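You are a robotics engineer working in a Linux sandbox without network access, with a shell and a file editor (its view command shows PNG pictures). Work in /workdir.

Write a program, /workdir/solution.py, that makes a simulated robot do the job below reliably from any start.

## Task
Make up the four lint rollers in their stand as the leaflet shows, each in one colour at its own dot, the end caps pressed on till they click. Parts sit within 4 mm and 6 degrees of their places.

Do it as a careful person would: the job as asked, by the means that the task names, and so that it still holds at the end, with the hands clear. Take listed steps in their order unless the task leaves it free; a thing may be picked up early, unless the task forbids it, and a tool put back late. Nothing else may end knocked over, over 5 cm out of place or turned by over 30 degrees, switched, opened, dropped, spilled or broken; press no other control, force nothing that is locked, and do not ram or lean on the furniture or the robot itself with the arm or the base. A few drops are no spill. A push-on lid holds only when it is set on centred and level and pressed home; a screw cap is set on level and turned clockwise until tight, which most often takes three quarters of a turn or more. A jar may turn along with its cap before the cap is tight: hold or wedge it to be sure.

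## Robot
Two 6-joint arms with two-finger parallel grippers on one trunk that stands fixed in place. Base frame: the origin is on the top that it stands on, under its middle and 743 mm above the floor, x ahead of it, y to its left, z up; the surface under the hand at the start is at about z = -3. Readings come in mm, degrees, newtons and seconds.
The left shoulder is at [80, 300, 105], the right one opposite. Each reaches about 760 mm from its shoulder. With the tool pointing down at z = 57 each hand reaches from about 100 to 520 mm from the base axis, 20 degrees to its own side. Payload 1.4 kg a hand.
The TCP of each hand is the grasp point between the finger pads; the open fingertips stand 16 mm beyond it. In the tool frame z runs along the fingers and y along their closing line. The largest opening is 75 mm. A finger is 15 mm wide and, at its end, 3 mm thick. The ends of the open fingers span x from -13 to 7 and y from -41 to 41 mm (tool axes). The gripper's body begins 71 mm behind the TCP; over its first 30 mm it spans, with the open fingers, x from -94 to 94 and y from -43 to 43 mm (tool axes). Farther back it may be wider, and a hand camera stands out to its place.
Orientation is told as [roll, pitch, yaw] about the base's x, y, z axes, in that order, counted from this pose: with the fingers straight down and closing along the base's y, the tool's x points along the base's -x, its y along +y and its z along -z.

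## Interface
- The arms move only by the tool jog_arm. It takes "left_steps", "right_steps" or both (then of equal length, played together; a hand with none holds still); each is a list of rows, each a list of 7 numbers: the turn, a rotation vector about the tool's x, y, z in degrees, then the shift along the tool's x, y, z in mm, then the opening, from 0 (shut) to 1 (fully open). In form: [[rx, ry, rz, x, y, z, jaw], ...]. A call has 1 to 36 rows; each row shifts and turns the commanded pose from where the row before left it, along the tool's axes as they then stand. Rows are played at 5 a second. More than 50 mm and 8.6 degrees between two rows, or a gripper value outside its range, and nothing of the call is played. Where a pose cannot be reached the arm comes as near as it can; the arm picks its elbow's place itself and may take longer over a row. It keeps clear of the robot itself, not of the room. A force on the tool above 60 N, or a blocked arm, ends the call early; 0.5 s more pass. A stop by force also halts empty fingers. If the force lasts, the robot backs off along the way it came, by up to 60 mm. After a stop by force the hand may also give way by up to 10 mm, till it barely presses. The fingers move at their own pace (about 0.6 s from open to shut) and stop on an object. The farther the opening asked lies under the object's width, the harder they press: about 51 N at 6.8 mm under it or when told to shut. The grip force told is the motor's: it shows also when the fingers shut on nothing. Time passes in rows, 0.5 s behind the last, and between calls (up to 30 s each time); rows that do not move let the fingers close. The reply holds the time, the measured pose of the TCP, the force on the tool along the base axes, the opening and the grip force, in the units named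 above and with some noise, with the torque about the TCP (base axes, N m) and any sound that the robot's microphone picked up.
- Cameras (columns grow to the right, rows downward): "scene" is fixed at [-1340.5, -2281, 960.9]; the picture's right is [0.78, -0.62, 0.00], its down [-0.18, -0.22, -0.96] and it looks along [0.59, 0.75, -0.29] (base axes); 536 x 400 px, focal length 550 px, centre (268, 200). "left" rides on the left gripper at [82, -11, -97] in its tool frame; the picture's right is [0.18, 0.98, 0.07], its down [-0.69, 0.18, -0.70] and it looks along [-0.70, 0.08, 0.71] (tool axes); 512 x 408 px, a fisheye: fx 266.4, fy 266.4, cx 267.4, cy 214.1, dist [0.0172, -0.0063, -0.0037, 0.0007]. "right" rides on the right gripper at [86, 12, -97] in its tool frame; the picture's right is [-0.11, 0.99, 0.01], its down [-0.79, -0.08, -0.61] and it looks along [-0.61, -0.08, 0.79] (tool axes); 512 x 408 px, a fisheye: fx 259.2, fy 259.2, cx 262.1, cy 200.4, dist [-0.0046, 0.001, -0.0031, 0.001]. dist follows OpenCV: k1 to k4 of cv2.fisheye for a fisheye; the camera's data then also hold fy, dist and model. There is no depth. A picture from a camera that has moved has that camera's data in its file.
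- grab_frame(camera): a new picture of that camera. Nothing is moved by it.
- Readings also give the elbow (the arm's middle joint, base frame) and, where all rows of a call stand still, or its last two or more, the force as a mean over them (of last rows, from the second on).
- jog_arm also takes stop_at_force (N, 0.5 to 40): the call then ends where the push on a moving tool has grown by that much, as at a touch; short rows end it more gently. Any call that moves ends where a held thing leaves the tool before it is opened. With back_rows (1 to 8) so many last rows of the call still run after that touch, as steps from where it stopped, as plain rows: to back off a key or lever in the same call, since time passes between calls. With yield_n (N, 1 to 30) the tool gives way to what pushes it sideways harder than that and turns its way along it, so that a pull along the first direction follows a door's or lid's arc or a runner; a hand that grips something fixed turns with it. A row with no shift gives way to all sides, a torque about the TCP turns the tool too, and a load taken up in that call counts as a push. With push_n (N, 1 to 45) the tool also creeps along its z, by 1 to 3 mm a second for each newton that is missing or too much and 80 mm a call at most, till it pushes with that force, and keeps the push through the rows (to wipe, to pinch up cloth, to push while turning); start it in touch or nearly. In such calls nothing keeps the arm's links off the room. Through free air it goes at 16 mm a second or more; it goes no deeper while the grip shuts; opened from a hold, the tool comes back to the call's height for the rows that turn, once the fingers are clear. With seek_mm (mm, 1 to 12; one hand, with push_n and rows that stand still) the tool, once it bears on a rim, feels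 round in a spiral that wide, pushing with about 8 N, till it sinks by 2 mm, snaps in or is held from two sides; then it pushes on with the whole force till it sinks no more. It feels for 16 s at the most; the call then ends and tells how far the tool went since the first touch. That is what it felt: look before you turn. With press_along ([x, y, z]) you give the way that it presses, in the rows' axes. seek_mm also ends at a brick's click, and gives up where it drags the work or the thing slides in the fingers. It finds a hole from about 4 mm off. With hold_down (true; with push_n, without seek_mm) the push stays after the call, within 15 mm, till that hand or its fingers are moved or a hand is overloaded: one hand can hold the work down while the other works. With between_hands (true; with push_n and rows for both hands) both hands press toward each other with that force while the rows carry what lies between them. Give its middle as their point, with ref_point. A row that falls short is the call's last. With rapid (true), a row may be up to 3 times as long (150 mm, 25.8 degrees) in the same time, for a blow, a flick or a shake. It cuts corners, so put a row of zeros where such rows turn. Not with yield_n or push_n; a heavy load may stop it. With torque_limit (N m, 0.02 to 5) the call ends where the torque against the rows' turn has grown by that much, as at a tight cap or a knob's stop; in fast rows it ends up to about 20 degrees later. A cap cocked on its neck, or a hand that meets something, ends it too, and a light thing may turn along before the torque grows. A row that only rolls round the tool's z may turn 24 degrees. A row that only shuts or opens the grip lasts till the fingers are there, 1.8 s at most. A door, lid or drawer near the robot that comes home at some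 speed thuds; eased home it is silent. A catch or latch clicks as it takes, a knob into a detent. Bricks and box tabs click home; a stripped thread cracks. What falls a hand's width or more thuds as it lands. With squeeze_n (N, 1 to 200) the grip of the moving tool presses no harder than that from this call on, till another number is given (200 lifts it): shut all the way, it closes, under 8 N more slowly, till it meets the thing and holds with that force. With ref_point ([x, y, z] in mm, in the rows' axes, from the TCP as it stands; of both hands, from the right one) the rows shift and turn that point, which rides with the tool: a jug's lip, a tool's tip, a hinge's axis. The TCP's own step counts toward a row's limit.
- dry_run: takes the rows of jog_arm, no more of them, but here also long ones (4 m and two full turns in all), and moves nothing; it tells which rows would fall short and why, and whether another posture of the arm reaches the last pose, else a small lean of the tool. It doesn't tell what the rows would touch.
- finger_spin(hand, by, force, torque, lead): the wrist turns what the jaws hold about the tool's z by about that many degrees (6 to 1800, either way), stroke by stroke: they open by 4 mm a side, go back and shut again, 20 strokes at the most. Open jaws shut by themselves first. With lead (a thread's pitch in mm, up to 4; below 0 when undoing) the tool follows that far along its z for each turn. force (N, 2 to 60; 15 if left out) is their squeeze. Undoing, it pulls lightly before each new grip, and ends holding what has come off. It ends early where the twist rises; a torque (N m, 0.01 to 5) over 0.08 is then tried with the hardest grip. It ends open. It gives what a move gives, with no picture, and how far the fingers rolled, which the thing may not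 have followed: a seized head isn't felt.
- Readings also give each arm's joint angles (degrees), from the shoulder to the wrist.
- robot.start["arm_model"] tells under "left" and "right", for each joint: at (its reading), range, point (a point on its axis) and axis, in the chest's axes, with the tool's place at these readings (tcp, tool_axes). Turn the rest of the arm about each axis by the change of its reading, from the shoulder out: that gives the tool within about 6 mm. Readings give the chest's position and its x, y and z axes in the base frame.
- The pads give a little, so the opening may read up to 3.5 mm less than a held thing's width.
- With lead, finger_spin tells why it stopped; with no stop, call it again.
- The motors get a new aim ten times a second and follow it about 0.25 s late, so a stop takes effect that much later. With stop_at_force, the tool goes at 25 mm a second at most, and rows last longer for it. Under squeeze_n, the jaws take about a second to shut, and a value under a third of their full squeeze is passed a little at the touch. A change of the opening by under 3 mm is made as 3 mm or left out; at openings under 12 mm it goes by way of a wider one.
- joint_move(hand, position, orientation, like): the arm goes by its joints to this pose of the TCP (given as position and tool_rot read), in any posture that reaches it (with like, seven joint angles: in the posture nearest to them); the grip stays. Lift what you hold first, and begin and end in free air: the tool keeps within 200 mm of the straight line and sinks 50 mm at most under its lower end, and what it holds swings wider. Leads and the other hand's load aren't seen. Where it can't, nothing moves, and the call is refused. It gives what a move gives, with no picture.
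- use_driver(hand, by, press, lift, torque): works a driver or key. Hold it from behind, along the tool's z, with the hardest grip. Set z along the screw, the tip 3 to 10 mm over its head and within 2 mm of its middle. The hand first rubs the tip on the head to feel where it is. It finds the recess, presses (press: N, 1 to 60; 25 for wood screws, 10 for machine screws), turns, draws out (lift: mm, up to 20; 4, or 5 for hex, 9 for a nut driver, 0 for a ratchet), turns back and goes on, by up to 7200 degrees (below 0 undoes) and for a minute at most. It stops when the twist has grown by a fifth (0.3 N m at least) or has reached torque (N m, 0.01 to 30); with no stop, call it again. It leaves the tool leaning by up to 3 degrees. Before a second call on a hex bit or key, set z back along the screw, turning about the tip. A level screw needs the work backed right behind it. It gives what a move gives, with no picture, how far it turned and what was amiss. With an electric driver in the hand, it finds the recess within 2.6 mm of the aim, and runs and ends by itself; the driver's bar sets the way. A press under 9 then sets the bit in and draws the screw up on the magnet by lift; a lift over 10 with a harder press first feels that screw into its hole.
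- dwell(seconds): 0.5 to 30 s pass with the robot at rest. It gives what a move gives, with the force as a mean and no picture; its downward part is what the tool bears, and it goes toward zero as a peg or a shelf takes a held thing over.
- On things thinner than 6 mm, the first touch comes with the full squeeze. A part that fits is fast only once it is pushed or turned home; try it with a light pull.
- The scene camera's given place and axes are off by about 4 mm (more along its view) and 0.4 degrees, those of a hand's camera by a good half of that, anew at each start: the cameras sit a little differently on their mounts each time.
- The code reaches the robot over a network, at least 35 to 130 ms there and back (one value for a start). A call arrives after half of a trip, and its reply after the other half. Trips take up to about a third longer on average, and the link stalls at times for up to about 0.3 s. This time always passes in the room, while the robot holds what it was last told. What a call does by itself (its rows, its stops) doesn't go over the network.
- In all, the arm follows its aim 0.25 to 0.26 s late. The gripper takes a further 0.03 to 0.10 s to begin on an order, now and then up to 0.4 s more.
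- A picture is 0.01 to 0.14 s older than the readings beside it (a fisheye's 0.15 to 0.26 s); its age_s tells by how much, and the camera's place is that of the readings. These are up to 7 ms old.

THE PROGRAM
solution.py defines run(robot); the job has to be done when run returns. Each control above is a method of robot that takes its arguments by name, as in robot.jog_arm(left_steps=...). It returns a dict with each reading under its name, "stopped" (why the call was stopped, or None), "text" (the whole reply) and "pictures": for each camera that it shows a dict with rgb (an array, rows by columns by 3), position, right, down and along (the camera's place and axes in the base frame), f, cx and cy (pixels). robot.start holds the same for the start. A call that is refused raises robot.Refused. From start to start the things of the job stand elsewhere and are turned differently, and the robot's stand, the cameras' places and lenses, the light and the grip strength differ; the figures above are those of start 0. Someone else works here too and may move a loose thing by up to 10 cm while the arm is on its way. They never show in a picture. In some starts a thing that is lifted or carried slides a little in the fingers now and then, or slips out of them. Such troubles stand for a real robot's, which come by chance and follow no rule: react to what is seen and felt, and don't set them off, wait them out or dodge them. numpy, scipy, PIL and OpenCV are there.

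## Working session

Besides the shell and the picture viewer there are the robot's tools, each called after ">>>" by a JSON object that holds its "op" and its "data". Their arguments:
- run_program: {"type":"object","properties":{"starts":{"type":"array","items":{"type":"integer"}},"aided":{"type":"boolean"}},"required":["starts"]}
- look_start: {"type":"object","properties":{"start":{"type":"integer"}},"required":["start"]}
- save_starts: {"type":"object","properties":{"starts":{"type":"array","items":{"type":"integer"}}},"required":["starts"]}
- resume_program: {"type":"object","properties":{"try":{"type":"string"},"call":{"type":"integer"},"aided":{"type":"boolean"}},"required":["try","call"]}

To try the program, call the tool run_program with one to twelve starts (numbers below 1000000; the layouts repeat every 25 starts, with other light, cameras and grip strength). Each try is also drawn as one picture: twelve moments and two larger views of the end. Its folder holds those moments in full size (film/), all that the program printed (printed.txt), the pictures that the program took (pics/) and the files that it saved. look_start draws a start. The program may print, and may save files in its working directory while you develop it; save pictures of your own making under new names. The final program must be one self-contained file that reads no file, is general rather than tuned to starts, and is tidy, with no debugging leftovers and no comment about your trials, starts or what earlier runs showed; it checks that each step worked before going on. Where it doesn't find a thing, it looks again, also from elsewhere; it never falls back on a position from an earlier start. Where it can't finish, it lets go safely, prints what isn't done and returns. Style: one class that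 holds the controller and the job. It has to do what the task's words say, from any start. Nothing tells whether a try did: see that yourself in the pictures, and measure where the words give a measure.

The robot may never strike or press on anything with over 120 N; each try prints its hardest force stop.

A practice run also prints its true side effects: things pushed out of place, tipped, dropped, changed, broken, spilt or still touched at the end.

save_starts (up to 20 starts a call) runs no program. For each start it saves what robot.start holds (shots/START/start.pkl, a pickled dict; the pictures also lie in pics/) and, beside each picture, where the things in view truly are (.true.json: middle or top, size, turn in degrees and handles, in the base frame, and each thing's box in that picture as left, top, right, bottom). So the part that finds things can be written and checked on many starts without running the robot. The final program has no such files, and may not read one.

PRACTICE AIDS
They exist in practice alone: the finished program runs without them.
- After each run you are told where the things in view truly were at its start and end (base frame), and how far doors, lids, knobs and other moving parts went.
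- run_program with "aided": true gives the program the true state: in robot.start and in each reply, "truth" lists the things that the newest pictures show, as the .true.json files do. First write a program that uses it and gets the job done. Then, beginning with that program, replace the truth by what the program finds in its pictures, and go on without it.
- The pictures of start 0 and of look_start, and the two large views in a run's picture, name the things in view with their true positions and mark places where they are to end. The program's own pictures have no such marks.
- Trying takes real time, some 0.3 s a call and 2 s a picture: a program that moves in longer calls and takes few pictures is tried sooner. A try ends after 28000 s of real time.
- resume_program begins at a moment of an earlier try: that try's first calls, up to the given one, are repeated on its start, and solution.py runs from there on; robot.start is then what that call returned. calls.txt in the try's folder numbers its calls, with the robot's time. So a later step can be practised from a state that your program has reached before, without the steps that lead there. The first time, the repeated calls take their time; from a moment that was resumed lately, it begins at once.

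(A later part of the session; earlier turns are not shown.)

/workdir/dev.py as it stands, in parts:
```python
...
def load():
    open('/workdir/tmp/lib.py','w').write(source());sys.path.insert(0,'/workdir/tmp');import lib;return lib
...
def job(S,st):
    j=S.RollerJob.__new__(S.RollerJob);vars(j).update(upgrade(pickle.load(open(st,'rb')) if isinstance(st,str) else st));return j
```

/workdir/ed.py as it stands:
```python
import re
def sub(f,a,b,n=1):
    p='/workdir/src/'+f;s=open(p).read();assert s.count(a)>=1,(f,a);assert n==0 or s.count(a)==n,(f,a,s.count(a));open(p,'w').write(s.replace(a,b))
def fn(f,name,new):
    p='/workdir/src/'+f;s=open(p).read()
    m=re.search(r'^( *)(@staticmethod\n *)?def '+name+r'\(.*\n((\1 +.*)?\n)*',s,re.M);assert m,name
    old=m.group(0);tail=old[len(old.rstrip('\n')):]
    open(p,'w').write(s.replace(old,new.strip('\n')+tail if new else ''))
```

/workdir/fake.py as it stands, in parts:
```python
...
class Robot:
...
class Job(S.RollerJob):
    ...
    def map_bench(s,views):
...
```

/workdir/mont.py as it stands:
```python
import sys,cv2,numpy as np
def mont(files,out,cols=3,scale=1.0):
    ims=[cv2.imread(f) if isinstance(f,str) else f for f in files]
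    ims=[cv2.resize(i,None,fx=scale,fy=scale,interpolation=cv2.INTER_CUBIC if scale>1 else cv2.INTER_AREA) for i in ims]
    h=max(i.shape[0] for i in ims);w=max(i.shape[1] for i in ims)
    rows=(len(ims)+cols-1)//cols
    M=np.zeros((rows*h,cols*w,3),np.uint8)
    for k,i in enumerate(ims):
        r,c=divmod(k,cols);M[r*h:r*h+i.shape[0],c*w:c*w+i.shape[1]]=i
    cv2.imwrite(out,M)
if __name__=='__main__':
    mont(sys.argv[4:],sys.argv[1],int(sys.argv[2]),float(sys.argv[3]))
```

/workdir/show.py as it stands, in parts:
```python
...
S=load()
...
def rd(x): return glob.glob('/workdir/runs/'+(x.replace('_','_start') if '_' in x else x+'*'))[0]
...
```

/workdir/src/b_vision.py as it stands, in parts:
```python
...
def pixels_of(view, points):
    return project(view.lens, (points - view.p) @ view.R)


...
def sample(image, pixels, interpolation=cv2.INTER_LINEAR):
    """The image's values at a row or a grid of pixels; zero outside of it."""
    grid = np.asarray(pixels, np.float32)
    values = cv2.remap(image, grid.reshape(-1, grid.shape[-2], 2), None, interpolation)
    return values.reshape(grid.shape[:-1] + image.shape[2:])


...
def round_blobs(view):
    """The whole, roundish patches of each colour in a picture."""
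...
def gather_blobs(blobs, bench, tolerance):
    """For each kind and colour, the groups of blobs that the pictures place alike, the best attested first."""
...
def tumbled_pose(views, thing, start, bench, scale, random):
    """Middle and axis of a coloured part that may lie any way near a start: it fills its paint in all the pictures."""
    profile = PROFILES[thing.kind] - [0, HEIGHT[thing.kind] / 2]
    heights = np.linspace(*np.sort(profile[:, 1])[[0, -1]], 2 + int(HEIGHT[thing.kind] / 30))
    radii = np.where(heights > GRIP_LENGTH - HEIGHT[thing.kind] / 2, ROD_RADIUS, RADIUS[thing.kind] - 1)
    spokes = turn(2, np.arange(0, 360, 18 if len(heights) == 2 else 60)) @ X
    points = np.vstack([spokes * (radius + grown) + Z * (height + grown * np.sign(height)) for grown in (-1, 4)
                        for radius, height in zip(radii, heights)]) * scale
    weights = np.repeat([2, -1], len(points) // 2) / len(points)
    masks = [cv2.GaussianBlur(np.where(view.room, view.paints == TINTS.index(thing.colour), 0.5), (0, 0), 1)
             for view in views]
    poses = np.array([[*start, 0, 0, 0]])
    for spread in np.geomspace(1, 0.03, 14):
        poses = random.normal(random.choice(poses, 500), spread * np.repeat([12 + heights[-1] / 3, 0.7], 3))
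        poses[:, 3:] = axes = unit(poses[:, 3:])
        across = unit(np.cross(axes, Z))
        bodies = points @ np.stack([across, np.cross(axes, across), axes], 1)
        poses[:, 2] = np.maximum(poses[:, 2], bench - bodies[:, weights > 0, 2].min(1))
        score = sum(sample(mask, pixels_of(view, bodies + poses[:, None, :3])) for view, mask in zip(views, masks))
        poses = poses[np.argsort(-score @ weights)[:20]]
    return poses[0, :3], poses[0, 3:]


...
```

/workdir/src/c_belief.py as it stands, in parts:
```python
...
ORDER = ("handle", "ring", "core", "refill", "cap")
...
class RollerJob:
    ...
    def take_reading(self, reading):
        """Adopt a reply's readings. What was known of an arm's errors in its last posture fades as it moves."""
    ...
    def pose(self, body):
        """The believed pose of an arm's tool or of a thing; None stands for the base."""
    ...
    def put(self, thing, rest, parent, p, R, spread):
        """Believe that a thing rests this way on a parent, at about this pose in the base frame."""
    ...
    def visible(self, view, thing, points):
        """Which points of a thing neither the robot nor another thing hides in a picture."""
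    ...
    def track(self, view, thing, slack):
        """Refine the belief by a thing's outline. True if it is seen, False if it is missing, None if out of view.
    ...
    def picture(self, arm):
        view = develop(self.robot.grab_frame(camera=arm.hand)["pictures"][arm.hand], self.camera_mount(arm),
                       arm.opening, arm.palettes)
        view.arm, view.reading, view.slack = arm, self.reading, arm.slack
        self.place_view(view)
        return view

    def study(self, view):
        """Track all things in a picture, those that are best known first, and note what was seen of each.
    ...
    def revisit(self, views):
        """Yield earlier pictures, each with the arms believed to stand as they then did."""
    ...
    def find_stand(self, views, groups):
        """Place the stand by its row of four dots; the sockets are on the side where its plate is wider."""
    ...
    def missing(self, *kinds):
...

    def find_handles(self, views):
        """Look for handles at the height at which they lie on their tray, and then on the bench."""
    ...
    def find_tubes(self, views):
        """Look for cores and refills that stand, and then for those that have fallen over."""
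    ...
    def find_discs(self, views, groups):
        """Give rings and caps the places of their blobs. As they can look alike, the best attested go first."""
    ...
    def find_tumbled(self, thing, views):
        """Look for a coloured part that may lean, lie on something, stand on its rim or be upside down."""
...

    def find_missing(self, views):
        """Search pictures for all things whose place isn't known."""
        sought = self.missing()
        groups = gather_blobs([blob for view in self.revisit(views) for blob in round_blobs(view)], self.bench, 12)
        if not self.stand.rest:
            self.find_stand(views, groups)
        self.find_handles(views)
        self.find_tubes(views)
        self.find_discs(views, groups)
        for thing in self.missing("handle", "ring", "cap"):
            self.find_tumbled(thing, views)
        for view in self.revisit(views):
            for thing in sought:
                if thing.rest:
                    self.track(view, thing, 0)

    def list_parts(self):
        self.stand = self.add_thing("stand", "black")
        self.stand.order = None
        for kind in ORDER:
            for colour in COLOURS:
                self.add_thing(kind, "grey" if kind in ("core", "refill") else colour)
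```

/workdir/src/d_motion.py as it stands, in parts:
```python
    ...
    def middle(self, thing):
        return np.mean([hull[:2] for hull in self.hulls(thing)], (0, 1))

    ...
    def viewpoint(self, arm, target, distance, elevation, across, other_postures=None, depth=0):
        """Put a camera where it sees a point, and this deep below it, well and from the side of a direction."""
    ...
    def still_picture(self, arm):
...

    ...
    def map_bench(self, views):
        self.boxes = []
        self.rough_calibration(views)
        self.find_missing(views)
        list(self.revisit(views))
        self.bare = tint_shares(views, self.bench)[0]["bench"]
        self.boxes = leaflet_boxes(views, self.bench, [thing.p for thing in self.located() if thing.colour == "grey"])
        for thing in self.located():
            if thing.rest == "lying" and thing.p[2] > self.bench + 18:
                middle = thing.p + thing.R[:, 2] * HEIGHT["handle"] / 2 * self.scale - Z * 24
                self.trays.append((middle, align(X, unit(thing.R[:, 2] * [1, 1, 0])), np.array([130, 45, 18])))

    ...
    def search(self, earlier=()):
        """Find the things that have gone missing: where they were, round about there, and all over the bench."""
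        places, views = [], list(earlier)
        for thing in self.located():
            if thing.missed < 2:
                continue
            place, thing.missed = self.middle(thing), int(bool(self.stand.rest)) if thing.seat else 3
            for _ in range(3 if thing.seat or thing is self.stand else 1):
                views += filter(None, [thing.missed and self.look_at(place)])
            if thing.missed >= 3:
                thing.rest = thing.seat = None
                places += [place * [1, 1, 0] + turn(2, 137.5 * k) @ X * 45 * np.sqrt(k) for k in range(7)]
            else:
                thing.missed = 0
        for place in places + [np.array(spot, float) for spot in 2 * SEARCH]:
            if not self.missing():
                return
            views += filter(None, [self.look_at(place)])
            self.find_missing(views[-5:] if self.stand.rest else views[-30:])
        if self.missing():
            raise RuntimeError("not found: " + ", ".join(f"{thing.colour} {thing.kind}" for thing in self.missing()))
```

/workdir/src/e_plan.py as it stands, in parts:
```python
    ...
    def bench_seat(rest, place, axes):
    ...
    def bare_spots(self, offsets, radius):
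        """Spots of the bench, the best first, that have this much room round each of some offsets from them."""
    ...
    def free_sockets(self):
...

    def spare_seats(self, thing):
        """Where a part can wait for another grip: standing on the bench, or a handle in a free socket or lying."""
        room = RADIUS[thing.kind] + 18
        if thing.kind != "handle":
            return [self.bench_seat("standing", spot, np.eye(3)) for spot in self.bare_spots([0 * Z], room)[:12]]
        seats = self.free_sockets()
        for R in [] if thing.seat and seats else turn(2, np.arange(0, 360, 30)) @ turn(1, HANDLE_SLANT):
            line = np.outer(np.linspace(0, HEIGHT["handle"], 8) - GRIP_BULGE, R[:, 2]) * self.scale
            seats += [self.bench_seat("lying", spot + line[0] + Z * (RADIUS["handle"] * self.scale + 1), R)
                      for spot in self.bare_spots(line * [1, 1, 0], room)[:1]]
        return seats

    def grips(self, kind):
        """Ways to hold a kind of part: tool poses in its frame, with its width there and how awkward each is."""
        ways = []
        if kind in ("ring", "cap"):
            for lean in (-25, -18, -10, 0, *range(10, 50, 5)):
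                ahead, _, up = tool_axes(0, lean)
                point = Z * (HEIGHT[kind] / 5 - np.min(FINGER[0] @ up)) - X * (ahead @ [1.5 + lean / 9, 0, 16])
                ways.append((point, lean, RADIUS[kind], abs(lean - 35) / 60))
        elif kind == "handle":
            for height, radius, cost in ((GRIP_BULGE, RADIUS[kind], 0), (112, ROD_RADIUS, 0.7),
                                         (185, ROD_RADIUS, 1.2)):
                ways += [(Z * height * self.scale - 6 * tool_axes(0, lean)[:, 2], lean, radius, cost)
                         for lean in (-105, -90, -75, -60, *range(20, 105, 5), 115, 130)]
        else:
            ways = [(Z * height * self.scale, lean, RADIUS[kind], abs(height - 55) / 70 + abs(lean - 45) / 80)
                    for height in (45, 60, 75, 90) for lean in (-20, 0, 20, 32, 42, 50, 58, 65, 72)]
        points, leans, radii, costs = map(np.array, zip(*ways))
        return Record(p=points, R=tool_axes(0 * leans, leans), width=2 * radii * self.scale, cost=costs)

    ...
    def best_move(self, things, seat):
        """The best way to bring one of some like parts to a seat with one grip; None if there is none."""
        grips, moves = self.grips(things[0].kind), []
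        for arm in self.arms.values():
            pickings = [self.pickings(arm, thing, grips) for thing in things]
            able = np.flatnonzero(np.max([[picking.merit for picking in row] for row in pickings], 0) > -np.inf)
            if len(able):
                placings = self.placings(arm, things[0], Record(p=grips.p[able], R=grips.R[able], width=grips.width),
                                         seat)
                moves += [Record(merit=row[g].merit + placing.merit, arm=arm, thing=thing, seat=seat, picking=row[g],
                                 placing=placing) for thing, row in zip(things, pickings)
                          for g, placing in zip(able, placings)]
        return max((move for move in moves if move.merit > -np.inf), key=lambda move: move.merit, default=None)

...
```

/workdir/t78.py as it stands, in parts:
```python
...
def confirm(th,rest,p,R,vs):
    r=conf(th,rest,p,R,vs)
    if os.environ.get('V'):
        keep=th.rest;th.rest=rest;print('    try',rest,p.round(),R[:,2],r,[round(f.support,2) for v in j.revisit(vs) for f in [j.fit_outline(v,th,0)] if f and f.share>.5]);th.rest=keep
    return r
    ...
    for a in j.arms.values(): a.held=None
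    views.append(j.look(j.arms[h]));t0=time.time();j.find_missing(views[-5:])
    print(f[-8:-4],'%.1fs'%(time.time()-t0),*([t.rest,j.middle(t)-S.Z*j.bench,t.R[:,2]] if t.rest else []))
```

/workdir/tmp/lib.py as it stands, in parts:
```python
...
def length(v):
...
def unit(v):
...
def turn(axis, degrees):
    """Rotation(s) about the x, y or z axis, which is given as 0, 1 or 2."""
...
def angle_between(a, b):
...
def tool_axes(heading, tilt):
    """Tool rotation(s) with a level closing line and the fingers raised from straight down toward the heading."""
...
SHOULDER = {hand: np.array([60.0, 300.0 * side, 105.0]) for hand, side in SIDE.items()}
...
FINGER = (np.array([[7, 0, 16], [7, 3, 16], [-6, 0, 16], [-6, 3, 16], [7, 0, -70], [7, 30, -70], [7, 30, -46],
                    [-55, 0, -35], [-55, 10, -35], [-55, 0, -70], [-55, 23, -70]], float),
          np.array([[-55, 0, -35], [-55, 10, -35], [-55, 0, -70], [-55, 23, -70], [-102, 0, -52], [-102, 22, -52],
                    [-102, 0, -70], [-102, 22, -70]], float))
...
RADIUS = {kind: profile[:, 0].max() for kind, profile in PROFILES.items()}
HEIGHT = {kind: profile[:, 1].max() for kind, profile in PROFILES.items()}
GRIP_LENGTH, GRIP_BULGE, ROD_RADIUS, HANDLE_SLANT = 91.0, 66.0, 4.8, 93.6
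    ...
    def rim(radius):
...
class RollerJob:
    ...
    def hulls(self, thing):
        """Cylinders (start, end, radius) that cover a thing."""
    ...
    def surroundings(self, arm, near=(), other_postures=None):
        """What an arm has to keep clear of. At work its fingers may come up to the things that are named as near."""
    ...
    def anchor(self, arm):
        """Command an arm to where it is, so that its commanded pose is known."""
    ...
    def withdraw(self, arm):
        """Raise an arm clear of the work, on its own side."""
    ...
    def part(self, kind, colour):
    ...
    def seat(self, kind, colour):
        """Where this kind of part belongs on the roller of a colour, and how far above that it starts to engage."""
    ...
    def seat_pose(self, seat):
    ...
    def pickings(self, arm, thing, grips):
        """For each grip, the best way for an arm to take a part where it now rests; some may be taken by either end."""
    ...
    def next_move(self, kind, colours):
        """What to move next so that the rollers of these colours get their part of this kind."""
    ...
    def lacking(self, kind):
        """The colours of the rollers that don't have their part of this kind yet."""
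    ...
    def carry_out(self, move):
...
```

```bash
cd /workdir && export OMP_NUM_THREADS=1; V=1 timeout 500 python t78.py 028_15 1174 cap $(grep MOVE runs/028_start15/log.txt | tail -1 | awk '{print substr($5,1,1)}' | sed 's/^r/red/;s/^o/orange/;s/^g/green/;s/^b/blue/') 7; grep -E "MOVE|SETB|PRESS" runs/028_start9/log.txt | awk '$1>1070' | cut -c1-110; V=1 timeout 500 python t78.py 028_9 1109 cap green 50 | grep -v 's$'
```

```text
    try standing [236. -14.  -6.] [0. 0. 1.] False []
1174 0.1s
    try standing [236. -14.  -6.] [0. 0. 1.] False [np.float64(0.0)]
1177 0.2s
    try standing [236. -14.  -6.] [0. 0. 1.] False [np.float64(0.0)]
1180 0.2s
    try standing [236. -14.  -6.] [0. 0. 1.] False [np.float64(0.0)]
    try lying [ 453. -211.   12.] [-0.2  -0.05 -0.98] True [np.float64(0.91), np.float64(0.97), np.float64(1.0)]
1183 0.6s lying [ 452.94 -210.94    7.38] [ 0.02  0.   -1.  ]
    try standing [236. -14.  -5.] [0. 0. 1.] False [np.float64(0.0), np.float64(0.0)]
    try lying [ 442. -214.   17.] [ 0.6   0.21 -0.77] True [np.float64(0.87), np.float64(0.86), np.float64(0.89), np.float64(0.83)]
1186 0.8s lying [ 450.23 -210.95   11.16] [ 0.59  0.3  -0.75]
    try lying [ 441. -215.   18.] [ 0.61  0.23 -0.76] True [np.float64(0.91), np.float64(0.89), np.float64(0.78), np.float64(0.74)]
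1189 0.6s lying [ 448.72 -211.8    13.05] [ 0.6   0.3  -0.74]
    try lying [ 453. -210.   13.] [-0.16 -0.11 -0.98] True [np.float64(0.88), np.float64(0.97), np.float64(0.94), np.float64(0.97)]
1192 0.7s lying [ 452.38 -210.26    7.9 ] [ 0.02  0.02 -1.  ]
1106 SETBACK the green cap does not sit in its seat ['carry_out', 'carry_out', 'set_down']
1120 MOVE t=1448 real=2042 ocap left ('cap', 'orange') merit 4.3 lean 35 h 20 slide 0 [386.   3.  -1.] [-51.  
1162 PRESS orange
1183 MOVE t=1522 real=2168 rcap right ('cap', 'red') merit 4.5 lean 35 h 20 slide 0 [473.  10.  -2.] [ 20. -20
1216 PRESS red
1236 MOVE t=1578 real=2288 bcap right ('cap', 'blue') merit 4.5 lean 35 h 20 slide 0 [ 456. -234.   -2.] [46. 
1268 PRESS blue
1287 MOVE t=1634 real=2416 gcap left [250. 180.   0.] merit 2.3 lean 10 h 20 slide 0 [132. 210.  -1.] [-32.  1
1293 SETBACK the green cap is not where it was ['carry_out', 'carry_out', 'pick_up']
1297 MOVE t=1653 real=2435 gcap left [250. 240.   0.] merit 1.5 lean 25 h 20 slide 0 [133. 211.  -1.] [  7.  1
1306 SETBACK the green cap is not where it was ['carry_out', 'carry_out', 'pick_up']
1311 MOVE t=1676 real=2459 gcap left [130.  80.   0.] merit 1.0 lean 10 h 20 slide 0 [133. 211.  -1.] [-72.  1
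1319 SETBACK the green cap is not where it was ['carry_out', 'carry_out', 'pick_up']
1324 MOVE t=1698 real=2480 gcap left [250. 240.   0.] merit 0.4 lean 25 h 20 slide 0 [133. 211.  -1.] [  7.  1
1332 SETBACK the green cap is not where it was ['carry_out', 'carry_out', 'pick_up']
    try lying [131. 184.  21.] [ 0.1   0.81 -0.58] True [np.float64(0.68), np.float64(0.67), np.float64(0.76)]
1115 0.5s lying [130.65 189.95  17.31] [ 0.18  0.74 -0.65]
    try lying [131. 184.  22.] [ 0.08  0.81 -0.57] True [np.float64(0.64), np.float64(0.71), np.float64(0.81)]
1120 0.6s lying [130.27 190.01  17.98] [ 0.09  0.82 -0.57]
    try lying [131. 184.  22.] [ 0.08  0.81 -0.58] True [np.float64(0.77), np.float64(0.67), np.float64(0.76)]
1127 0.6s lying [130.58 190.76  17.58] [ 0.08  0.82 -0.57]
    try lying [529. 160.  20.] [ 0.81 -0.59 -0.01] False []
    try standing [477.  51.  -1.] [0. 0. 1.] False [np.float64(0.0), np.float64(0.0)]
    try standing [477.  51.  -1.] [0. 0. 1.] False [np.float64(0.0), np.float64(0.0)]
    try standing [477.  51.  -1.] [0. 0. 1.] False [np.float64(0.0)]
    try standing [516.  90.  -1.] [0. 0. 1.] False [np.float64(0.0), np.float64(0.0)]
    try standing [477.  51.  -1.] [0. 0. 1.] False []
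    try standing [516.  91.  -1.] [0. 0. 1.] False [np.float64(0.0)]
    try standing [476.  52.  -1.] [0. 0. 1.] False []
    try standing [516.  90.  -1.] [0. 0. 1.] False [np.float64(0.0)]
    try standing [474.  55.  -1.] [0. 0. 1.] False [np.float64(0.0)]
    try standing [516.  90.  -1.] [0. 0. 1.] False [np.float64(0.0)]
    try standing [474.  55.  -1.] [0. 0. 1.] False [np.float64(0.0)]
    try standing [515.  90.  -1.] [0. 0. 1.] False [np.float64(0.0), np.float64(0.0)]
    try standing [474.  55.  -1.] [0. 0. 1.] False [np.float64(0.0), np.float64(0.0)]
    try lying [477.  86.  14.] [-0.8   0.38  0.47] False [np.float64(0.0), np.float64(0.0)]
    try standing [474.  55.  -1.] [0. 0. 1.] False [np.float64(0.0), np.float64(0.0)]
    try lying [140. 201.  21.] [-0.8  -0.44 -0.4 ] True [np.float64(0.96), np.float64(1.0), np.float64(0.91)]
1262 0.4s lying [131.06 195.51  16.41] [-0.88 -0.08 -0.46]
    try lying [140. 201.  21.] [-0.8  -0.44 -0.4 ] True [np.float64(0.96), np.float64(1.0), np.float64(0.91)]
1263 0.4s lying [131.1  195.58  16.43] [-0.88 -0.08 -0.46]
    try standing [575. -91.  -1.] [0. 0. 1.] False []
    try standing [575. -91.  -1.] [0. 0. 1.] False []
    try lying [139. 198.  21.] [-0.75 -0.57 -0.34] True [np.float64(0.92), np.float64(1.0), np.float64(0.88)]
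1272 0.5s lying [130.83 192.    18.11] [-0.76 -0.64 -0.02]
    try standing [575. -91.  -0.] [0. 0. 1.] False []
    try standing [575. -91.  -0.] [0. 0. 1.] False []
    try lying [141. 181.  33.] [-0.86 -0.25 -0.46] True [np.float64(0.83), np.float64(0.91), np.float64(0.85)]
1276 0.5s lying [133.67 179.73  27.2 ] [-0.89 -0.12 -0.45]
    try standing [575. -91.  -0.] [0. 0. 1.] False []
    try lying [128. 180.  24.] [0.87 0.22 0.45] True [np.float64(0.88), np.float64(1.0), np.float64(0.86)]
1286 0.5s lying [133.13 184.53  24.17] [0.89 0.09 0.45]
    try standing [129. 204.   0.] [0. 0. 1.] False [np.float64(0.38), np.float64(0.52), np.float64(0.5)]
    try lying [140. 183.  29.] [-0.8  -0.6  -0.05] True [np.float64(0.85), np.float64(0.86), np.float64(0.88)]
1287 0.5s lying [133.37 178.92  27.58] [-0.79 -0.61 -0.03]
    try lying [137. 194.  20.] [-0.75 -0.65 -0.13] True [np.float64(0.96), np.float64(0.88), np.float64(0.88)]
1292 0.4s lying [130.31 189.05  19.17] [-0.78 -0.63 -0.03]
```

```bash
cd /workdir && cat > e1.py <<'E'
from ed import *
sub('b_vision.py','''    poses = np.array([[*start, 0, 0, 0]])
    for spread in np.geomspace(1, 0.03, 14):
        poses = random.normal(random.choice(poses, 500), spread * np.repeat([12 + heights[-1] / 3, 0.7], 3))
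        poses[:, 3:] = axes = unit(poses[:, 3:])
        across = unit(np.cross(axes, Z))
        bodies = points @ np.stack([across, np.cross(axes, across), axes], 1)
        poses[:, 2] = np.maximum(poses[:, 2], bench - bodies[:, weights > 0, 2].min(1))
        score = sum(sample(mask, pixels_of(view, bodies + poses[:, None, :3])) for view, mask in zip(views, masks))
        poses = poses[np.argsort(-score @ weights)[:20]]
    return poses[0, :3], poses[0, 3:]
''','''    poses = random.normal([*start, 0, 0, 0], [0, 0, 0, 1, 1, 1], (60, 6))
    for spread in np.geomspace(1, 0.04, 16):
        steps = spread * np.repeat([10 + heights[-1] / 4, 0.25], 3)
        trials = np.concatenate([poses, *random.normal(poses, steps, (600 // len(poses), *poses.shape))])
        trials[:, 3:] = axes = unit(trials[:, 3:])
        across = unit(np.cross(axes, Z))
        bodies = points @ np.stack([across, np.cross(axes, across), axes], 1)
        trials[:, 2] = np.maximum(trials[:, 2], bench - bodies[:, weights > 0, 2].min(1))
        fills = [sample(mask, pixels_of(view, bodies + trials[:, None, :3])) for view, mask in zip(views, masks)]
        score = (np.mean(fills, 0) @ weights - trials[:, 2] / 400).reshape(-1, len(poses))
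        best = score.argmax(0) * len(poses) + np.arange(len(poses))
        poses = trials[best[np.argsort(-score.max(0))][:int(100 * spread)]]
    return poses[0, :3], poses[0, 3:]
''')
fn('c_belief.py','find_missing','''
    def find_missing(self, views):
        """Search pictures for all things whose place isn't known; gives those that are found."""
        sought = self.missing()
        groups = gather_blobs([blob for view in self.revisit(views) for blob in round_blobs(view)], self.bench, 12)
        if not self.stand.rest:
            self.find_stand(views, groups)
        self.find_handles(views)
        self.find_tubes(views)
        self.find_discs(views, groups)
        for thing in self.missing("handle", "ring", "cap"):
            self.find_tumbled(thing, views)
        return [thing for thing in sought if thing.rest]

    def locate_missing(self, views):
        """Find what is missing in some pictures, and measure it in each."""
        found = self.find_missing(views)
        for view in self.revisit(views):
            for thing in found:
                self.track(view, thing, 0)
''')
sub('d_motion.py','''        self.find_missing(views)
        list''','''        self.locate_missing(views)
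        list''')
fn('d_motion.py','look_at','''
    def look_at(self, place, earlier=None):
        """A studied picture of a place, from another side than an earlier picture; None if no camera gets a view."""
        def remoteness(arm):
            return abs(length(place - SHOULDER[arm.hand]) - 330) + (150 if earlier and arm is earlier.arm else 0)

        across = place - earlier.p if earlier else self.random.normal(size=3) * [1, 1, 0]
        for arm in sorted(self.arms.values(), key=remoteness):
            if self.viewpoint(arm, place, 250, self.random.uniform(45, 75), across):
                return self.study(self.still_picture(arm))
        return None

    def follow_up(self, views):
        """Look for what is missing in the last pictures, and from two more sides at each thing that shows there."""
        count, leads = 5 if self.stand.rest else 30, []
        for thing in self.find_missing(views[-count:]):
            leads.append(self.middle(thing))
            thing.rest, thing.missed = None, 2
        for place in leads:
            for _ in range(2):
                views += filter(None, [self.look_at(place, views[-1])])
            self.locate_missing(views[-count:])
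''')
sub('d_motion.py','''            self.find_missing(views[-5:] if self.stand.rest else views[-30:])
''','''            self.follow_up(views)
''')
E
python e1.py; sed -i 's/j.find_missing(views\[-5:\])/j.locate_missing(views[-5:])/; s/round(f.support,2)/round(float(f.support),2)/' t78.py;export OMP_NUM_THREADS=1; timeout 500 python t78.py 028_15 1174 cap $(grep MOVE runs/028_start15/log.txt | tail -1 | awk '{print substr($5,1,1)}' | sed 's/^r/red/;s/^o/orange/;s/^g/green/;s/^b/blue/') 13 | grep -v 's$';  timeout 500 python t78.py 028_9 1109 cap green 70 | grep -v 's$'
```

```text
1183 0.4s lying [ 453.18 -210.94    7.12] [ 0.02  0.01 -1.  ]
1186 0.6s lying [ 450.29 -210.97   11.11] [ 0.58  0.3  -0.75]
1189 0.6s lying [ 449.68 -211.32   11.92] [ 0.63  0.27 -0.73]
1192 0.6s lying [ 452.67 -210.1     7.51] [ 0.02  0.03 -1.  ]
1195 0.7s lying [ 450.24 -211.53   11.51] [ 0.58  0.27 -0.77]
1198 0.6s lying [ 449.91 -211.26   11.23] [ 0.51  0.35 -0.78]
1202 0.5s lying [ 452.42 -210.01    7.24] [ 0.02  0.04 -1.  ]
1206 0.4s lying [ 452.45 -209.93    7.06] [ 0.03  0.04 -1.  ]
1209 0.4s lying [ 451.9  -209.96    7.52] [ 0.01  0.03 -1.  ]
1115 0.4s lying [130.44 190.39  17.8 ] [ 0.09  0.81 -0.58]
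1120 0.5s lying [133.08 192.09  17.87] [ 0.67 -0.3   0.68]
1127 0.6s lying [130.73 190.25  17.63] [ 0.06  0.79 -0.61]
1262 0.4s lying [130.99 195.44  16.43] [-0.88 -0.08 -0.46]
1263 0.5s lying [131.02 195.54  16.43] [-0.88 -0.08 -0.46]
1272 0.5s lying [130.73 192.    18.07] [-0.76 -0.64 -0.02]
1276 0.6s lying [131.2  193.45  17.03] [0.88 0.1  0.47]
1286 0.5s lying [131.22 193.45  17.  ] [0.88 0.1  0.47]
1287 0.5s lying [130.05 192.15  16.94] [-0.77 -0.64 -0.  ]
1292 0.5s lying [130.21 188.98  19.12] [-0.78 -0.63 -0.03]
1297 0.6s lying [130.72 189.31  19.05] [0.78 0.63 0.02]
1305 0.6s lying [130.86 189.59  18.98] [0.78 0.63 0.02]
1311 0.6s lying [130.7  189.48  18.98] [0.78 0.63 0.02]
1318 0.6s lying [130.93 189.96  18.99] [ 0.78  0.63 -0.01]
1324 0.6s lying [130.96 190.03  18.74] [0.78 0.63 0.  ]
1331 0.6s lying [131.19 189.82  17.87] [0.78 0.63 0.02]
```

```bash
cd /workdir && cat > t79.py <<'E'
"""t79.py run n0 n1 kind colour x y z: the finder on random trios of logged pictures"""
from show import *
d=rd(sys.argv[1]);fs=[f for f in sorted(glob.glob(d+'/v*.pkl')) if int(sys.argv[2])<=int(f[-8:-4])<=int(sys.argv[3])]
j=job(S,pickle.load(open(fs[-1],'rb'))[0]);views=[];P=np.array(sys.argv[6:9],float)
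t=j.part(*sys.argv[4:6]);t.rest=None
for a in j.arms.values(): a.held=None
for f in fs:
    st,h,pic=pickle.load(open(f,'rb'))
    if S.length(pic['position']-P)>420: continue
    j.take_reading(st['reading']);j.arms[h].slack=st['arms'][h].slack;j.robot=S.Record(grab_frame=lambda camera:{'pictures':{camera:pic}})
    v=j.picture(j.arms[h]);v.n=f[-8:-4]
    if j.visible(v,t,P+np.vstack([np.eye(3),-np.eye(3)])*20).all(): views.append(v)
print(len(views));r=np.random.default_rng(0);out=[]
for k in range(int(os.environ.get('N',24))):
    vs=[views[i] for i in r.choice(len(views),3,replace=False)];u=np.array([S.unit(P-v.p) for v in vs]);t.rest=None
    j.find_tumbled(t,vs);out.append((S.angle_between(u[:,None],u).max(),[v.n for v in vs],*([(j.middle(t)-S.Z*j.bench).round(),t.R[:,2]] if t.rest else [])))
for o in sorted(out,key=lambda o:o[0]): print('%.0f'%o[0],*o[1],*o[2:])
E
export OMP_NUM_THREADS=1; grep MOVE runs/028_start15/log.txt | tail -1 | cut -c1-60; timeout 280 python t79.py 028_15 1174 1700 cap $(grep MOVE runs/028_start15/log.txt | tail -1 | awk '{print substr($5,1,1)}' | sed 's/^r/red/;s/^o/orange/;s/^g/green/;s/^b/blue/') 452 -210 3 &  timeout 280 python t79.py 028_9 1109 1400 cap green 131 189 18 > tmp/o2; wait; cat tmp/o2
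```

```text
1153 MOVE t=1495 real=2470 gcap right ('cap', 'green') merit
41
11 1466 1394 1611 [ 452. -211.    9.] [-0.12 -0.12 -0.99]
16 1183 1177 1316 [ 454. -211.    8.] [-0.06 -0.01 -1.  ]
18 1611 1412 1183 [ 446. -215.   16.] [ 0.54  0.31 -0.78]
19 1602 1532 1487 [ 452. -211.   10.] [-0.16 -0.13 -0.98]
20 1177 1189 1183 [ 453. -212.    9.] [-0.13 -0.08 -0.99]
26 1313 1382 1304 [ 451. -211.    9.] [-0.14 -0.07 -0.99]
26 1466 1394 1673 [ 452. -211.    9.] [-0.08 -0.09 -0.99]
27 1412 1629 1229 [ 451. -211.    9.] [-0.13 -0.11 -0.99]
28 1532 1412 1466 [ 452. -211.    8.] [-0.04 -0.07 -1.  ]
29 1602 1487 1256 [ 446. -212.   16.] [ 0.57  0.02 -0.82]
29 1460 1189 1183 [ 453. -211.    9.] [-0.11 -0.05 -0.99]
33 1304 1409 1189 [ 452. -211.    9.] [-0.15  0.01 -0.99]
35 1394 1457 1307 [ 453. -210.    8.] [-0.06 -0.03 -1.  ]
35 1682 1316 1532 [ 452. -210.    9.] [-0.13 -0.07 -0.99]
39 1195 1457 1538 [ 452. -211.    9.] [-0.14 -0.1  -0.99]
40 1256 1629 1304 [ 451. -211.   10.] [-0.14 -0.12 -0.98]
42 1256 1412 1469 [ 452. -212.   10.] [-0.2  -0.05 -0.98]
42 1232 1611 1189 [ 453. -210.    8.] [-0.1  -0.05 -0.99]
45 1304 1556 1316 [ 452. -211.    8.] [-0.09 -0.06 -0.99]
46 1189 1614 1186 [ 452. -211.    9.] [-0.14 -0.03 -0.99]
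48 1538 1316 1385 [ 453. -210.    8.] [-0.03 -0.02 -1.  ]
49 1682 1614 1186 [ 452. -211.    9.] [-0.15 -0.06 -0.99]
50 1532 1556 1241 [ 453. -210.    8.] [-0.08 -0.06 -0.99]
83 1697 1409 1469 [ 452. -211.    9.] [-0.14  0.06 -0.99]
3
16 1318 1292 1305 [130. 190.  19.] [-0.79 -0.61 -0.07]
16 1305 1318 1292 [130. 190.  19.] [-0.78 -0.62 -0.08]
16 1292 1318 1305 [130. 190.  19.] [-0.79 -0.61 -0.07]
16 1292 1305 1318 [130. 190.  19.] [-0.79 -0.61 -0.06]
16 1292 1318 1305 [130. 190.  19.] [-0.78 -0.62 -0.07]
16 1305 1292 1318 [130. 190.  19.] [-0.78 -0.62 -0.07]
16 1318 1292 1305 [130. 190.  19.] [-0.79 -0.61 -0.07]
16 1305 1292 1318 [130. 190.  19.] [-0.79 -0.61 -0.07]
16 1318 1305 1292 [130. 190.  19.] [-0.78 -0.62 -0.07]
16 1318 1292 1305 [130. 190.  19.] [-0.79 -0.61 -0.06]
16 1305 1318 1292 [130. 190.  19.] [-0.79 -0.61 -0.07]
16 1292 1318 1305 [130. 190.  19.] [-0.79 -0.61 -0.07]
16 1305 1292 1318 [130. 190.  19.] [-0.79 -0.61 -0.07]
16 1292 1305 1318 [130. 190.  19.] [-0.79 -0.61 -0.07]
16 1292 1305 1318 [130. 190.  19.] [-0.79 -0.61 -0.07]
16 1305 1292 1318 [130. 190.  19.] [-0.79 -0.61 -0.07]
16 1292 1318 1305 [130. 190.  19.] [-0.79 -0.61 -0.07]
16 1318 1292 1305 [130. 190.  19.] [-0.79 -0.61 -0.07]
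16 1292 1305 1318 [130. 190.  19.] [-0.79 -0.61 -0.07]
16 1318 1292 1305 [130. 190.  19.] [-0.79 -0.61 -0.07]
16 1305 1318 1292 [130. 190.  19.] [-0.79 -0.61 -0.07]
16 1318 1292 1305 [130. 190.  19.] [-0.79 -0.61 -0.07]
16 1318 1305 1292 [130. 190.  19.] [-0.79 -0.61 -0.07]
16 1292 1305 1318 [130. 190.  19.] [-0.78 -0.62 -0.07]
```

```bash
cd /workdir && cat > e1.py <<'E'
from ed import *
fn('e_plan.py','spare_seats','''
    def spare_seats(self, thing):
        """Where a part can wait for another grip: standing on the bench, or a handle in a free socket or lying.

        A cap that is upside down is turned over by way of its rim.
        """
        room, seats, headings = RADIUS[thing.kind] + 18, [], turn(2, np.arange(0, 360, 30))
        if thing.kind == "handle":
            seats = self.free_sockets()
            for R in [] if thing.seat and seats else headings @ turn(1, HANDLE_SLANT):
                line = np.outer(np.linspace(0, HEIGHT["handle"], 8) - GRIP_BULGE, R[:, 2]) * self.scale
                seats += [self.bench_seat("lying", spot + line[0] + Z * (RADIUS["handle"] * self.scale + 1), R)
                          for spot in self.bare_spots(line * [1, 1, 0], room)[:1]]
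            return seats
        spots = self.bare_spots([0 * Z], room)[:12]
        if thing.kind == "cap" and self.pose(thing)[1][2, 2] < -0.5:
            seats = [self.bench_seat("lying", spot + Z * (RADIUS["cap"] * self.scale + 1), R)
                     for spot in spots[:5] for R in headings @ turn(1, 94)]
        return [self.bench_seat("standing", spot, np.eye(3)) for spot in spots] + seats
''')
sub('e_plan.py','''    def grips(self, kind):
        """Ways to hold a kind of part: tool poses in its frame, with its width there and how awkward each is."""
        ways = []
        if kind in ("ring", "cap"):
            for lean in (-25, -18, -10, 0, *range(10, 50, 5)):
                ahead, _, up = tool_axes(0, lean)
                point = Z * (HEIGHT[kind] / 5 - np.min(FINGER[0] @ up)) - X * (ahead @ [1.5 + lean / 9, 0, 16])
                ways.append((point, lean, RADIUS[kind], abs(lean - 35) / 60))
''','''    def grips(self, thing):
        """Ways to hold a part: tool poses in its frame, with its width there and how awkward each is."""
        kind, upright, ways = thing.kind, self.pose(thing)[1][2, 2], []
        if kind in ("ring", "cap"):
            for lean in [-25, -18, -10, 0, *range(10, 50, 5)] + [-45, -38, 50, 60, 75, 90] * int(upright < 0.9):
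                ahead, _, up = tool_axes(0, lean)
                pinch = [1.5 + lean / 9, 0, min(16, 23 - lean / 7)]
                point = Z * (HEIGHT[kind] / 5 - np.min(FINGER[0] @ up)) - X * (ahead @ pinch)
                ways.append((point, lean, RADIUS[kind], abs(lean - 35) / 60))
                if kind == "cap" and upright < -0.5 and 40 <= lean <= 50:
                    ways.append((Z * HEIGHT[kind] * self.scale - point, lean - 180, RADIUS[kind], 0))
''')
sub('e_plan.py','self.grips(things[0].kind)','self.grips(things[0])')
E
python e1.py; cat fake.py; cat t75.py
```

```text
"""Kinematics-only stand-in for the robot, with perfect perception, to test planning."""
from dev import *
import json,os,traceback
S=load()
class Robot:
    class Refused(Exception): pass
    def __init__(s,start):
        s.start=start;s.r=dict(start);s.calls=s.rows=s.pics=0;s.width={'left':0,'right':0}
        s.P={h:(np.array(start[h+'_position']),S.Rotation.from_euler('xyz',start[h+'_tool_rot'],degrees=True).as_matrix()@S.TOOL_DOWN) for h in S.SIDE}
    def reply(s):
        s.calls+=1
        for h,(p,R) in s.P.items():
            s.r[h+'_position']=list(p);s.r[h+'_tool_rot']=list(S.Rotation.from_matrix(R@S.TOOL_DOWN).as_euler('xyz',degrees=True));s.r[h+'_mean force']=[0,0,0]
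        return dict(s.r,stopped=None,text='click')
    def joint_move(s,hand,position,orientation):
        s.P[hand]=(np.array(position),S.Rotation.from_euler('xyz',orientation,degrees=True).as_matrix()@S.TOOL_DOWN);return s.reply()
    def jog_arm(s,**k):
        json.dumps(k)
        for h in S.SIDE:
            for r in k.get(h+'_steps',[]):
                assert np.isfinite(r).all() and 0<=r[6]<=1
                p,R=s.P[h];s.P[h]=(p+R@r[3:6],R@S.rotation(r[:3]));s.r[h+'_opening']=max(75*r[6],s.width[h]);s.rows+=1
        return s.reply()
    def grab_frame(s,camera): return {'text':'','pictures':{camera:s.start['pictures'][camera]}}
def layout(n):
    T={}
    for f in glob.glob(f'/workdir/shots/{n}/pics/*.true.json'):
        d=json.load(open(f))
        for t in (d if isinstance(d,list) else d['things']): T[(t['name'],tuple(t['centre']))]=t
    return list(T.values())
class Job(S.RollerJob):
    def picture(s,arm): s.robot.pics+=1;return S.Record(arm=arm,palette=0)
    def fit_outline(s,*a): return None
    def study(s,v): v.seen={t.slot:True for t in s.things};return v
    def pick_up(s,arm,thing,picking): s.robot.width[arm.hand]=picking.width;super().pick_up(arm,thing,picking)
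    def map_bench(s,views):
        rng=np.random.default_rng(s.seed);T=layout(s.n);jit=s.seed>=25
        s.scale=rng.uniform(0.95,1.05);s.bare=np.ones(S.BENCH_GRID.shape[:2],np.float32)
        for t in T:
            n=t['name'].split();kind=n[-1];c=np.array(t['centre']);yaw=[v for k,v in t.items() if 'turn' in k or 'yaw' in k][0]
            x=[x for x in s.things if x.kind==kind and not x.rest and (n[0] not in S.COLOURS or x.colour==n[0])]
            if not x: continue
            x=x[0];foot=c*[1,1,0]+S.Z*s.bench
            if kind=='stand': x.order=[S.COLOURS[i] for i in rng.permutation(4)];s.put(x,'standing',None,foot,S.turn(2,yaw+180*rng.integers(2)),[1]*6)
            elif kind=='handle':
                ax=S.turn(2,yaw+90)@S.X;s.put(x,'lying',None,foot+S.Z*25*s.scale-ax*105*s.scale,S.align(S.Z,ax),[1]*6)
                s.trays.append((foot+S.Z*(25*s.scale-24),S.align(S.X,ax),np.array([130,45,18])))
            else: s.put(x,'standing',None,foot,np.eye(3),[1]*6)
        edge=max([455]+[max(h[0][0],h[1][0])+h[2]+22 for x in s.located() if -390<x.p[1]<40 for h in s.hulls(x)])
        s.boxes=[(np.array([edge,-170,s.bench])+S.turn(1,31)@[60,0,175],S.turn(1,31),np.array([60,220,175])),(np.array([830,0,0]),np.eye(3),np.array([100,900,600]))]
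        for x in s.things:
            while not x.rest:
                p=np.array([rng.uniform(80,560),rng.uniform(-270,380),s.bench])
                if min(d(p[None]+5*S.Z,*sh)[0] for h in S.SIDE for d,sh,_ in s.surroundings(s.arms[h]).shapes)>42: s.put(x,'standing',None,p,np.eye(3),[1]*6)
def trial(seed,verbose=False):
    n=seed%25;rb=Robot(pickle.load(open(f'/workdir/shots/{n}/start.pkl','rb')));j=Job(rb);j.n,j.seed=n,seed;t=time.time();out=[]
    try:
        j.survey()
        for kind in S.ORDER:
            out.append('|')
            while j.lacking(kind) and len(out)<45:
                m=j.next_move(kind,j.lacking(kind));relay=m.seat.name is None or m.thing.colour not in (m.seat.name[1],'grey')
                out.append('%s%s%.1f'%('*'*relay,m.arm.hand[0],m.merit))
                if verbose: print(kind,out[-1],'lean %.0f h %.0f slide %d'%(S.angle_between(m.picking.R[:,2],-S.Z),m.picking.p[2],m.placing.slide),'%.1f'%m.picking.merit,m.picking.postures[0].round(),m.placing.postures[0].round())
                j.carry_out(m)
                if kind=='cap' and m.thing.seat:
                    if verbose: a,w=j.best_pressing(m.thing);print('press',a.hand,w.postures[0].round(),S.angle_between(w.R[:,2],-S.Z).round(),S.deflection(S.arm_chain(a,w.postures[0]),j.pose(m.thing)[0],-30*S.Z))
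                    j.press_on(m.thing)
    except RuntimeError as e: out.append('FAIL '+str(e)+' @'+','.join(f.name for f in traceback.extract_tb(e.__traceback__)[1:]))
    print(seed,'%.0fs'%(time.time()-t),rb.calls,rb.rows,' '.join(out),flush=True);return j
if __name__=='__main__':
    for a in sys.argv[1:]: trial(int(a),len(sys.argv)==2)
"""route statistics when planning on from a checkpoint"""
import fake
from fake import *
old=S.RollerJob.route
def route(s,arm,goal):
    t=time.time();p=old(s,arm,goal);t=time.time()-t
    if p is None: print('   none %.1fs'%t);return p
    line=np.vstack([np.linspace(a,b,2+int(S.length((b-a)*S.JOINT_REACH)/10)) for a,b in zip(p,p[1:])]);g=s.clearance(arm,line,s.tool_balls(arm),s.surroundings(arm))
    print('   %s %.1fs legs %d len %d/%d ends %.0f %.0f mid %.0f'%(arm.hand,t,len(p)-1,len(line),S.length((p[0]-p[-1])*S.JOINT_REACH)/10,g[0],g[-1],g[9:-9].min() if len(g)>18 else 99));return p
S.RollerJob.route=route
exec(open('t30.py').read())
```

```bash
cd /workdir && cat > fake2.py <<'E'
"""fake2.py mode seeds: planning for one dropped part (mode: capdown, caprim, ringrim, core, refill, handle, flat)"""
from fake import *
def trial2(mode,seed,verbose):
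    n=[k for k in range(20) if k not in (3,6)][seed%18];rb=Robot(pickle.load(open(f'/workdir/shots/{n}/start.pkl','rb')));j=Job(rb);j.n,j.seed=n,seed;out=[];rng=np.random.default_rng(seed)
    j.list_parts();j.boxes=[]
    for a in j.arms.values(): j.anchor(a)
    for a in j.arms.values(): j.withdraw(a)
    j.map_bench([]);kind=next(k for k in S.ORDER if mode.startswith(k));skip=rng.integers(4);done=rng.integers(4)
    for k in S.ORDER[:S.ORDER.index(kind)+1]:
        for i,(x,c) in enumerate(zip([x for x in j.things if x.kind==k],S.COLOURS)):
            if k==kind and i==skip: thing,colour=x,c
            elif k!=kind or (i-skip)%4<=done: seat=j.seat(k,c);j.put(x,seat.rest,seat.parent,*j.seat_pose(seat),[1]*6);x.seat=seat.name
    m=j.middle(thing);thing.rest=None;shapes=[(d,sh) for h in S.SIDE for d,sh,_ in j.surroundings(j.arms[h]).shapes]
    R=None
    while R is None or min(d(np.linspace(a,b,12)[1:-1],*sh).min()-r for d,sh in shapes for a,b,r in j.hulls(thing))<0:
        R=S.turn(2,rng.uniform(0,360))@S.turn(1,{'capdown':180,'handle':S.HANDLE_SLANT}.get(mode,0 if 'flat' in mode else 90))
        z={'capdown':16,'handle':17}.get(mode,0 if 'flat' in mode else S.RADIUS[kind])*j.scale
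        j.put(thing,'standing' if 'flat' in mode else 'lying',None,(m+rng.normal(0,55,3)-R[:,2]*S.HEIGHT[kind]/2)*[1,1,0]+S.Z*(z+j.bench),R,[1]*6)
    t=time.time();at=j.middle(thing).round()[:2],R[:2,2].round(1)
    try:
        while not (thing.seat and thing.colour in ('grey',thing.seat[1])) and len(out)<8:
            m=j.next_move(kind,j.lacking(kind));relay=m.seat.name is None or m.thing.colour not in (m.seat.name[1],'grey')
            out.append('%s%s%s%.1f(%.0f)'%('.'*(m.thing is not thing),'*'*relay,m.arm.hand[0],m.merit,S.angle_between(m.picking.R[:,2],-S.Z)))
            if m.thing is thing: j.carry_out(m)
            else: j.put(m.thing,m.seat.rest,m.seat.parent,*j.seat_pose(m.seat),[1]*6);m.thing.seat=m.seat.name
    except RuntimeError as e: out.append('FAIL '+str(e)[:30]+' @'+','.join(f.name for f in traceback.extract_tb(e.__traceback__)[1:])+' pick %s'%[round(float(max(p.merit for p in j.pickings(a,thing,j.grips(thing)))),1) for a in j.arms.values()])
    print(mode,seed,'%.0fs'%(time.time()-t),*at,' '.join(out),flush=True);return j,thing
if __name__=='__main__':
    for a in range(int(sys.argv[2]),int(sys.argv[3])): trial2(sys.argv[1],a,False)
E
export OMP_NUM_THREADS=1; timeout 550 python fake2.py capdown 0 14 > tmp/o1 2>&1 & timeout 550 python fake2.py caprim 0 14 > tmp/o2 2>&1; wait; cat tmp/o1 tmp/o2
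```

```text
capdown 0 6s [515. 247.] [-0.  0.] .l4.6(35) *l0.4(135) l3.9(60)
capdown 1 8s [397. 163.] [ 0. -0.] .*l2.6(18) .l4.3(35) *l-0.2(135) l3.3(60)
capdown 2 13s [ 145. -110.] [-0. -0.] .l4.5(40) .l4.6(35) *l0.4(135) l3.9(60)
capdown 3 3s [184. 326.] [0. 0.] .l3.5(40) .r4.3(35) .l4.6(35) *r-3.7(130) FAIL the hand does not get to the b @carry_out,pick_up,pick_up pick [-inf, -2.0]
capdown 4 11s [ 128. -118.] [-0.  0.] *l0.4(135) l3.9(60)
capdown 5 17s [ 180. -237.] [ 0. -0.] *l-1.9(130) FAIL the left arm finds no free way @carry_out,pick_up,pick_up,travel pick [-0.4, -inf]
capdown 6 6s [205. 136.] [-0.  0.] .l4.3(45) *l-0.3(135) l3.2(75)
capdown 7 11s [ 139. -145.] [ 0. -0.] .r4.4(35) *r-0.7(135) r2.8(90)
capdown 8 10s [ 330. -162.] [-0.  0.] .r3.7(45) .*l3.5(35) .r4.5(40) *l-0.5(130) l3.2(60)
capdown 9 7s [280.  77.] [-0.  0.] *l0.3(135) l3.8(60)
capdown 10 6s [349. 289.] [0. 0.] *l0.2(135) l3.8(60)
capdown 11 5s [393. 233.] [-0.  0.] .r4.3(35) .l4.6(35) .l4.6(35) *l0.3(135) l3.8(60)
capdown 12 5s [471. 160.] [ 0. -0.] .r4.2(45) .l4.6(35) *l0.4(135) l3.9(60)
capdown 13 3s [578. 349.] [ 0. -0.] *l0.3(135) l3.8(60)
caprim 0 0s [515. 247.] [-0.1  1. ] l3.8(60)
caprim 1 4s [397. 163.] [ 1.  -0.3] .*l2.6(18) .l4.5(35) l0.6(90)
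caprim 2 2s [ 145. -109.] [-0.1 -1. ] l3.2(90)
caprim 3 1s [184. 325.] [0.1 1. ] .l3.3(40) l4.0(60)
caprim 4 2s [ 127. -118.] [-0.7  0.7] r2.3(90)
caprim 5 3s [ 180. -238.] [ 0.4 -0.9] r3.4(60)
caprim 6 0s [205. 136.] [-0.5  0.9] .l4.3(45) FAIL neither arm can bring the oran @next_move pick [-inf, -inf]
caprim 7 2s [ 139. -145.] [ 0.8 -0.6] .r4.4(35) r1.3(90)
caprim 8 3s [ 330. -162.] [-0.8  0.6] .r3.7(45) .*l3.5(35) .r4.5(40) FAIL neither arm can bring the gree @next_move pick [-inf, -inf]
caprim 9 4s [280.  77.] [-0.2  1. ] *l1.0(38) r4.4(45)
caprim 10 1s [349. 289.] [0.3 1. ] l3.9(60)
caprim 11 1s [394. 233.] [-1.  0.] l2.2(45)
caprim 12 0s [470. 160.] [ 0.9 -0.3] .r4.2(45) .l4.6(35) FAIL neither arm can bring the gree @next_move pick [-inf, -inf]
caprim 13 0s [579. 348.] [ 0.6 -0.8] FAIL neither arm can bring the blue @next_move pick [-inf, -inf]
```

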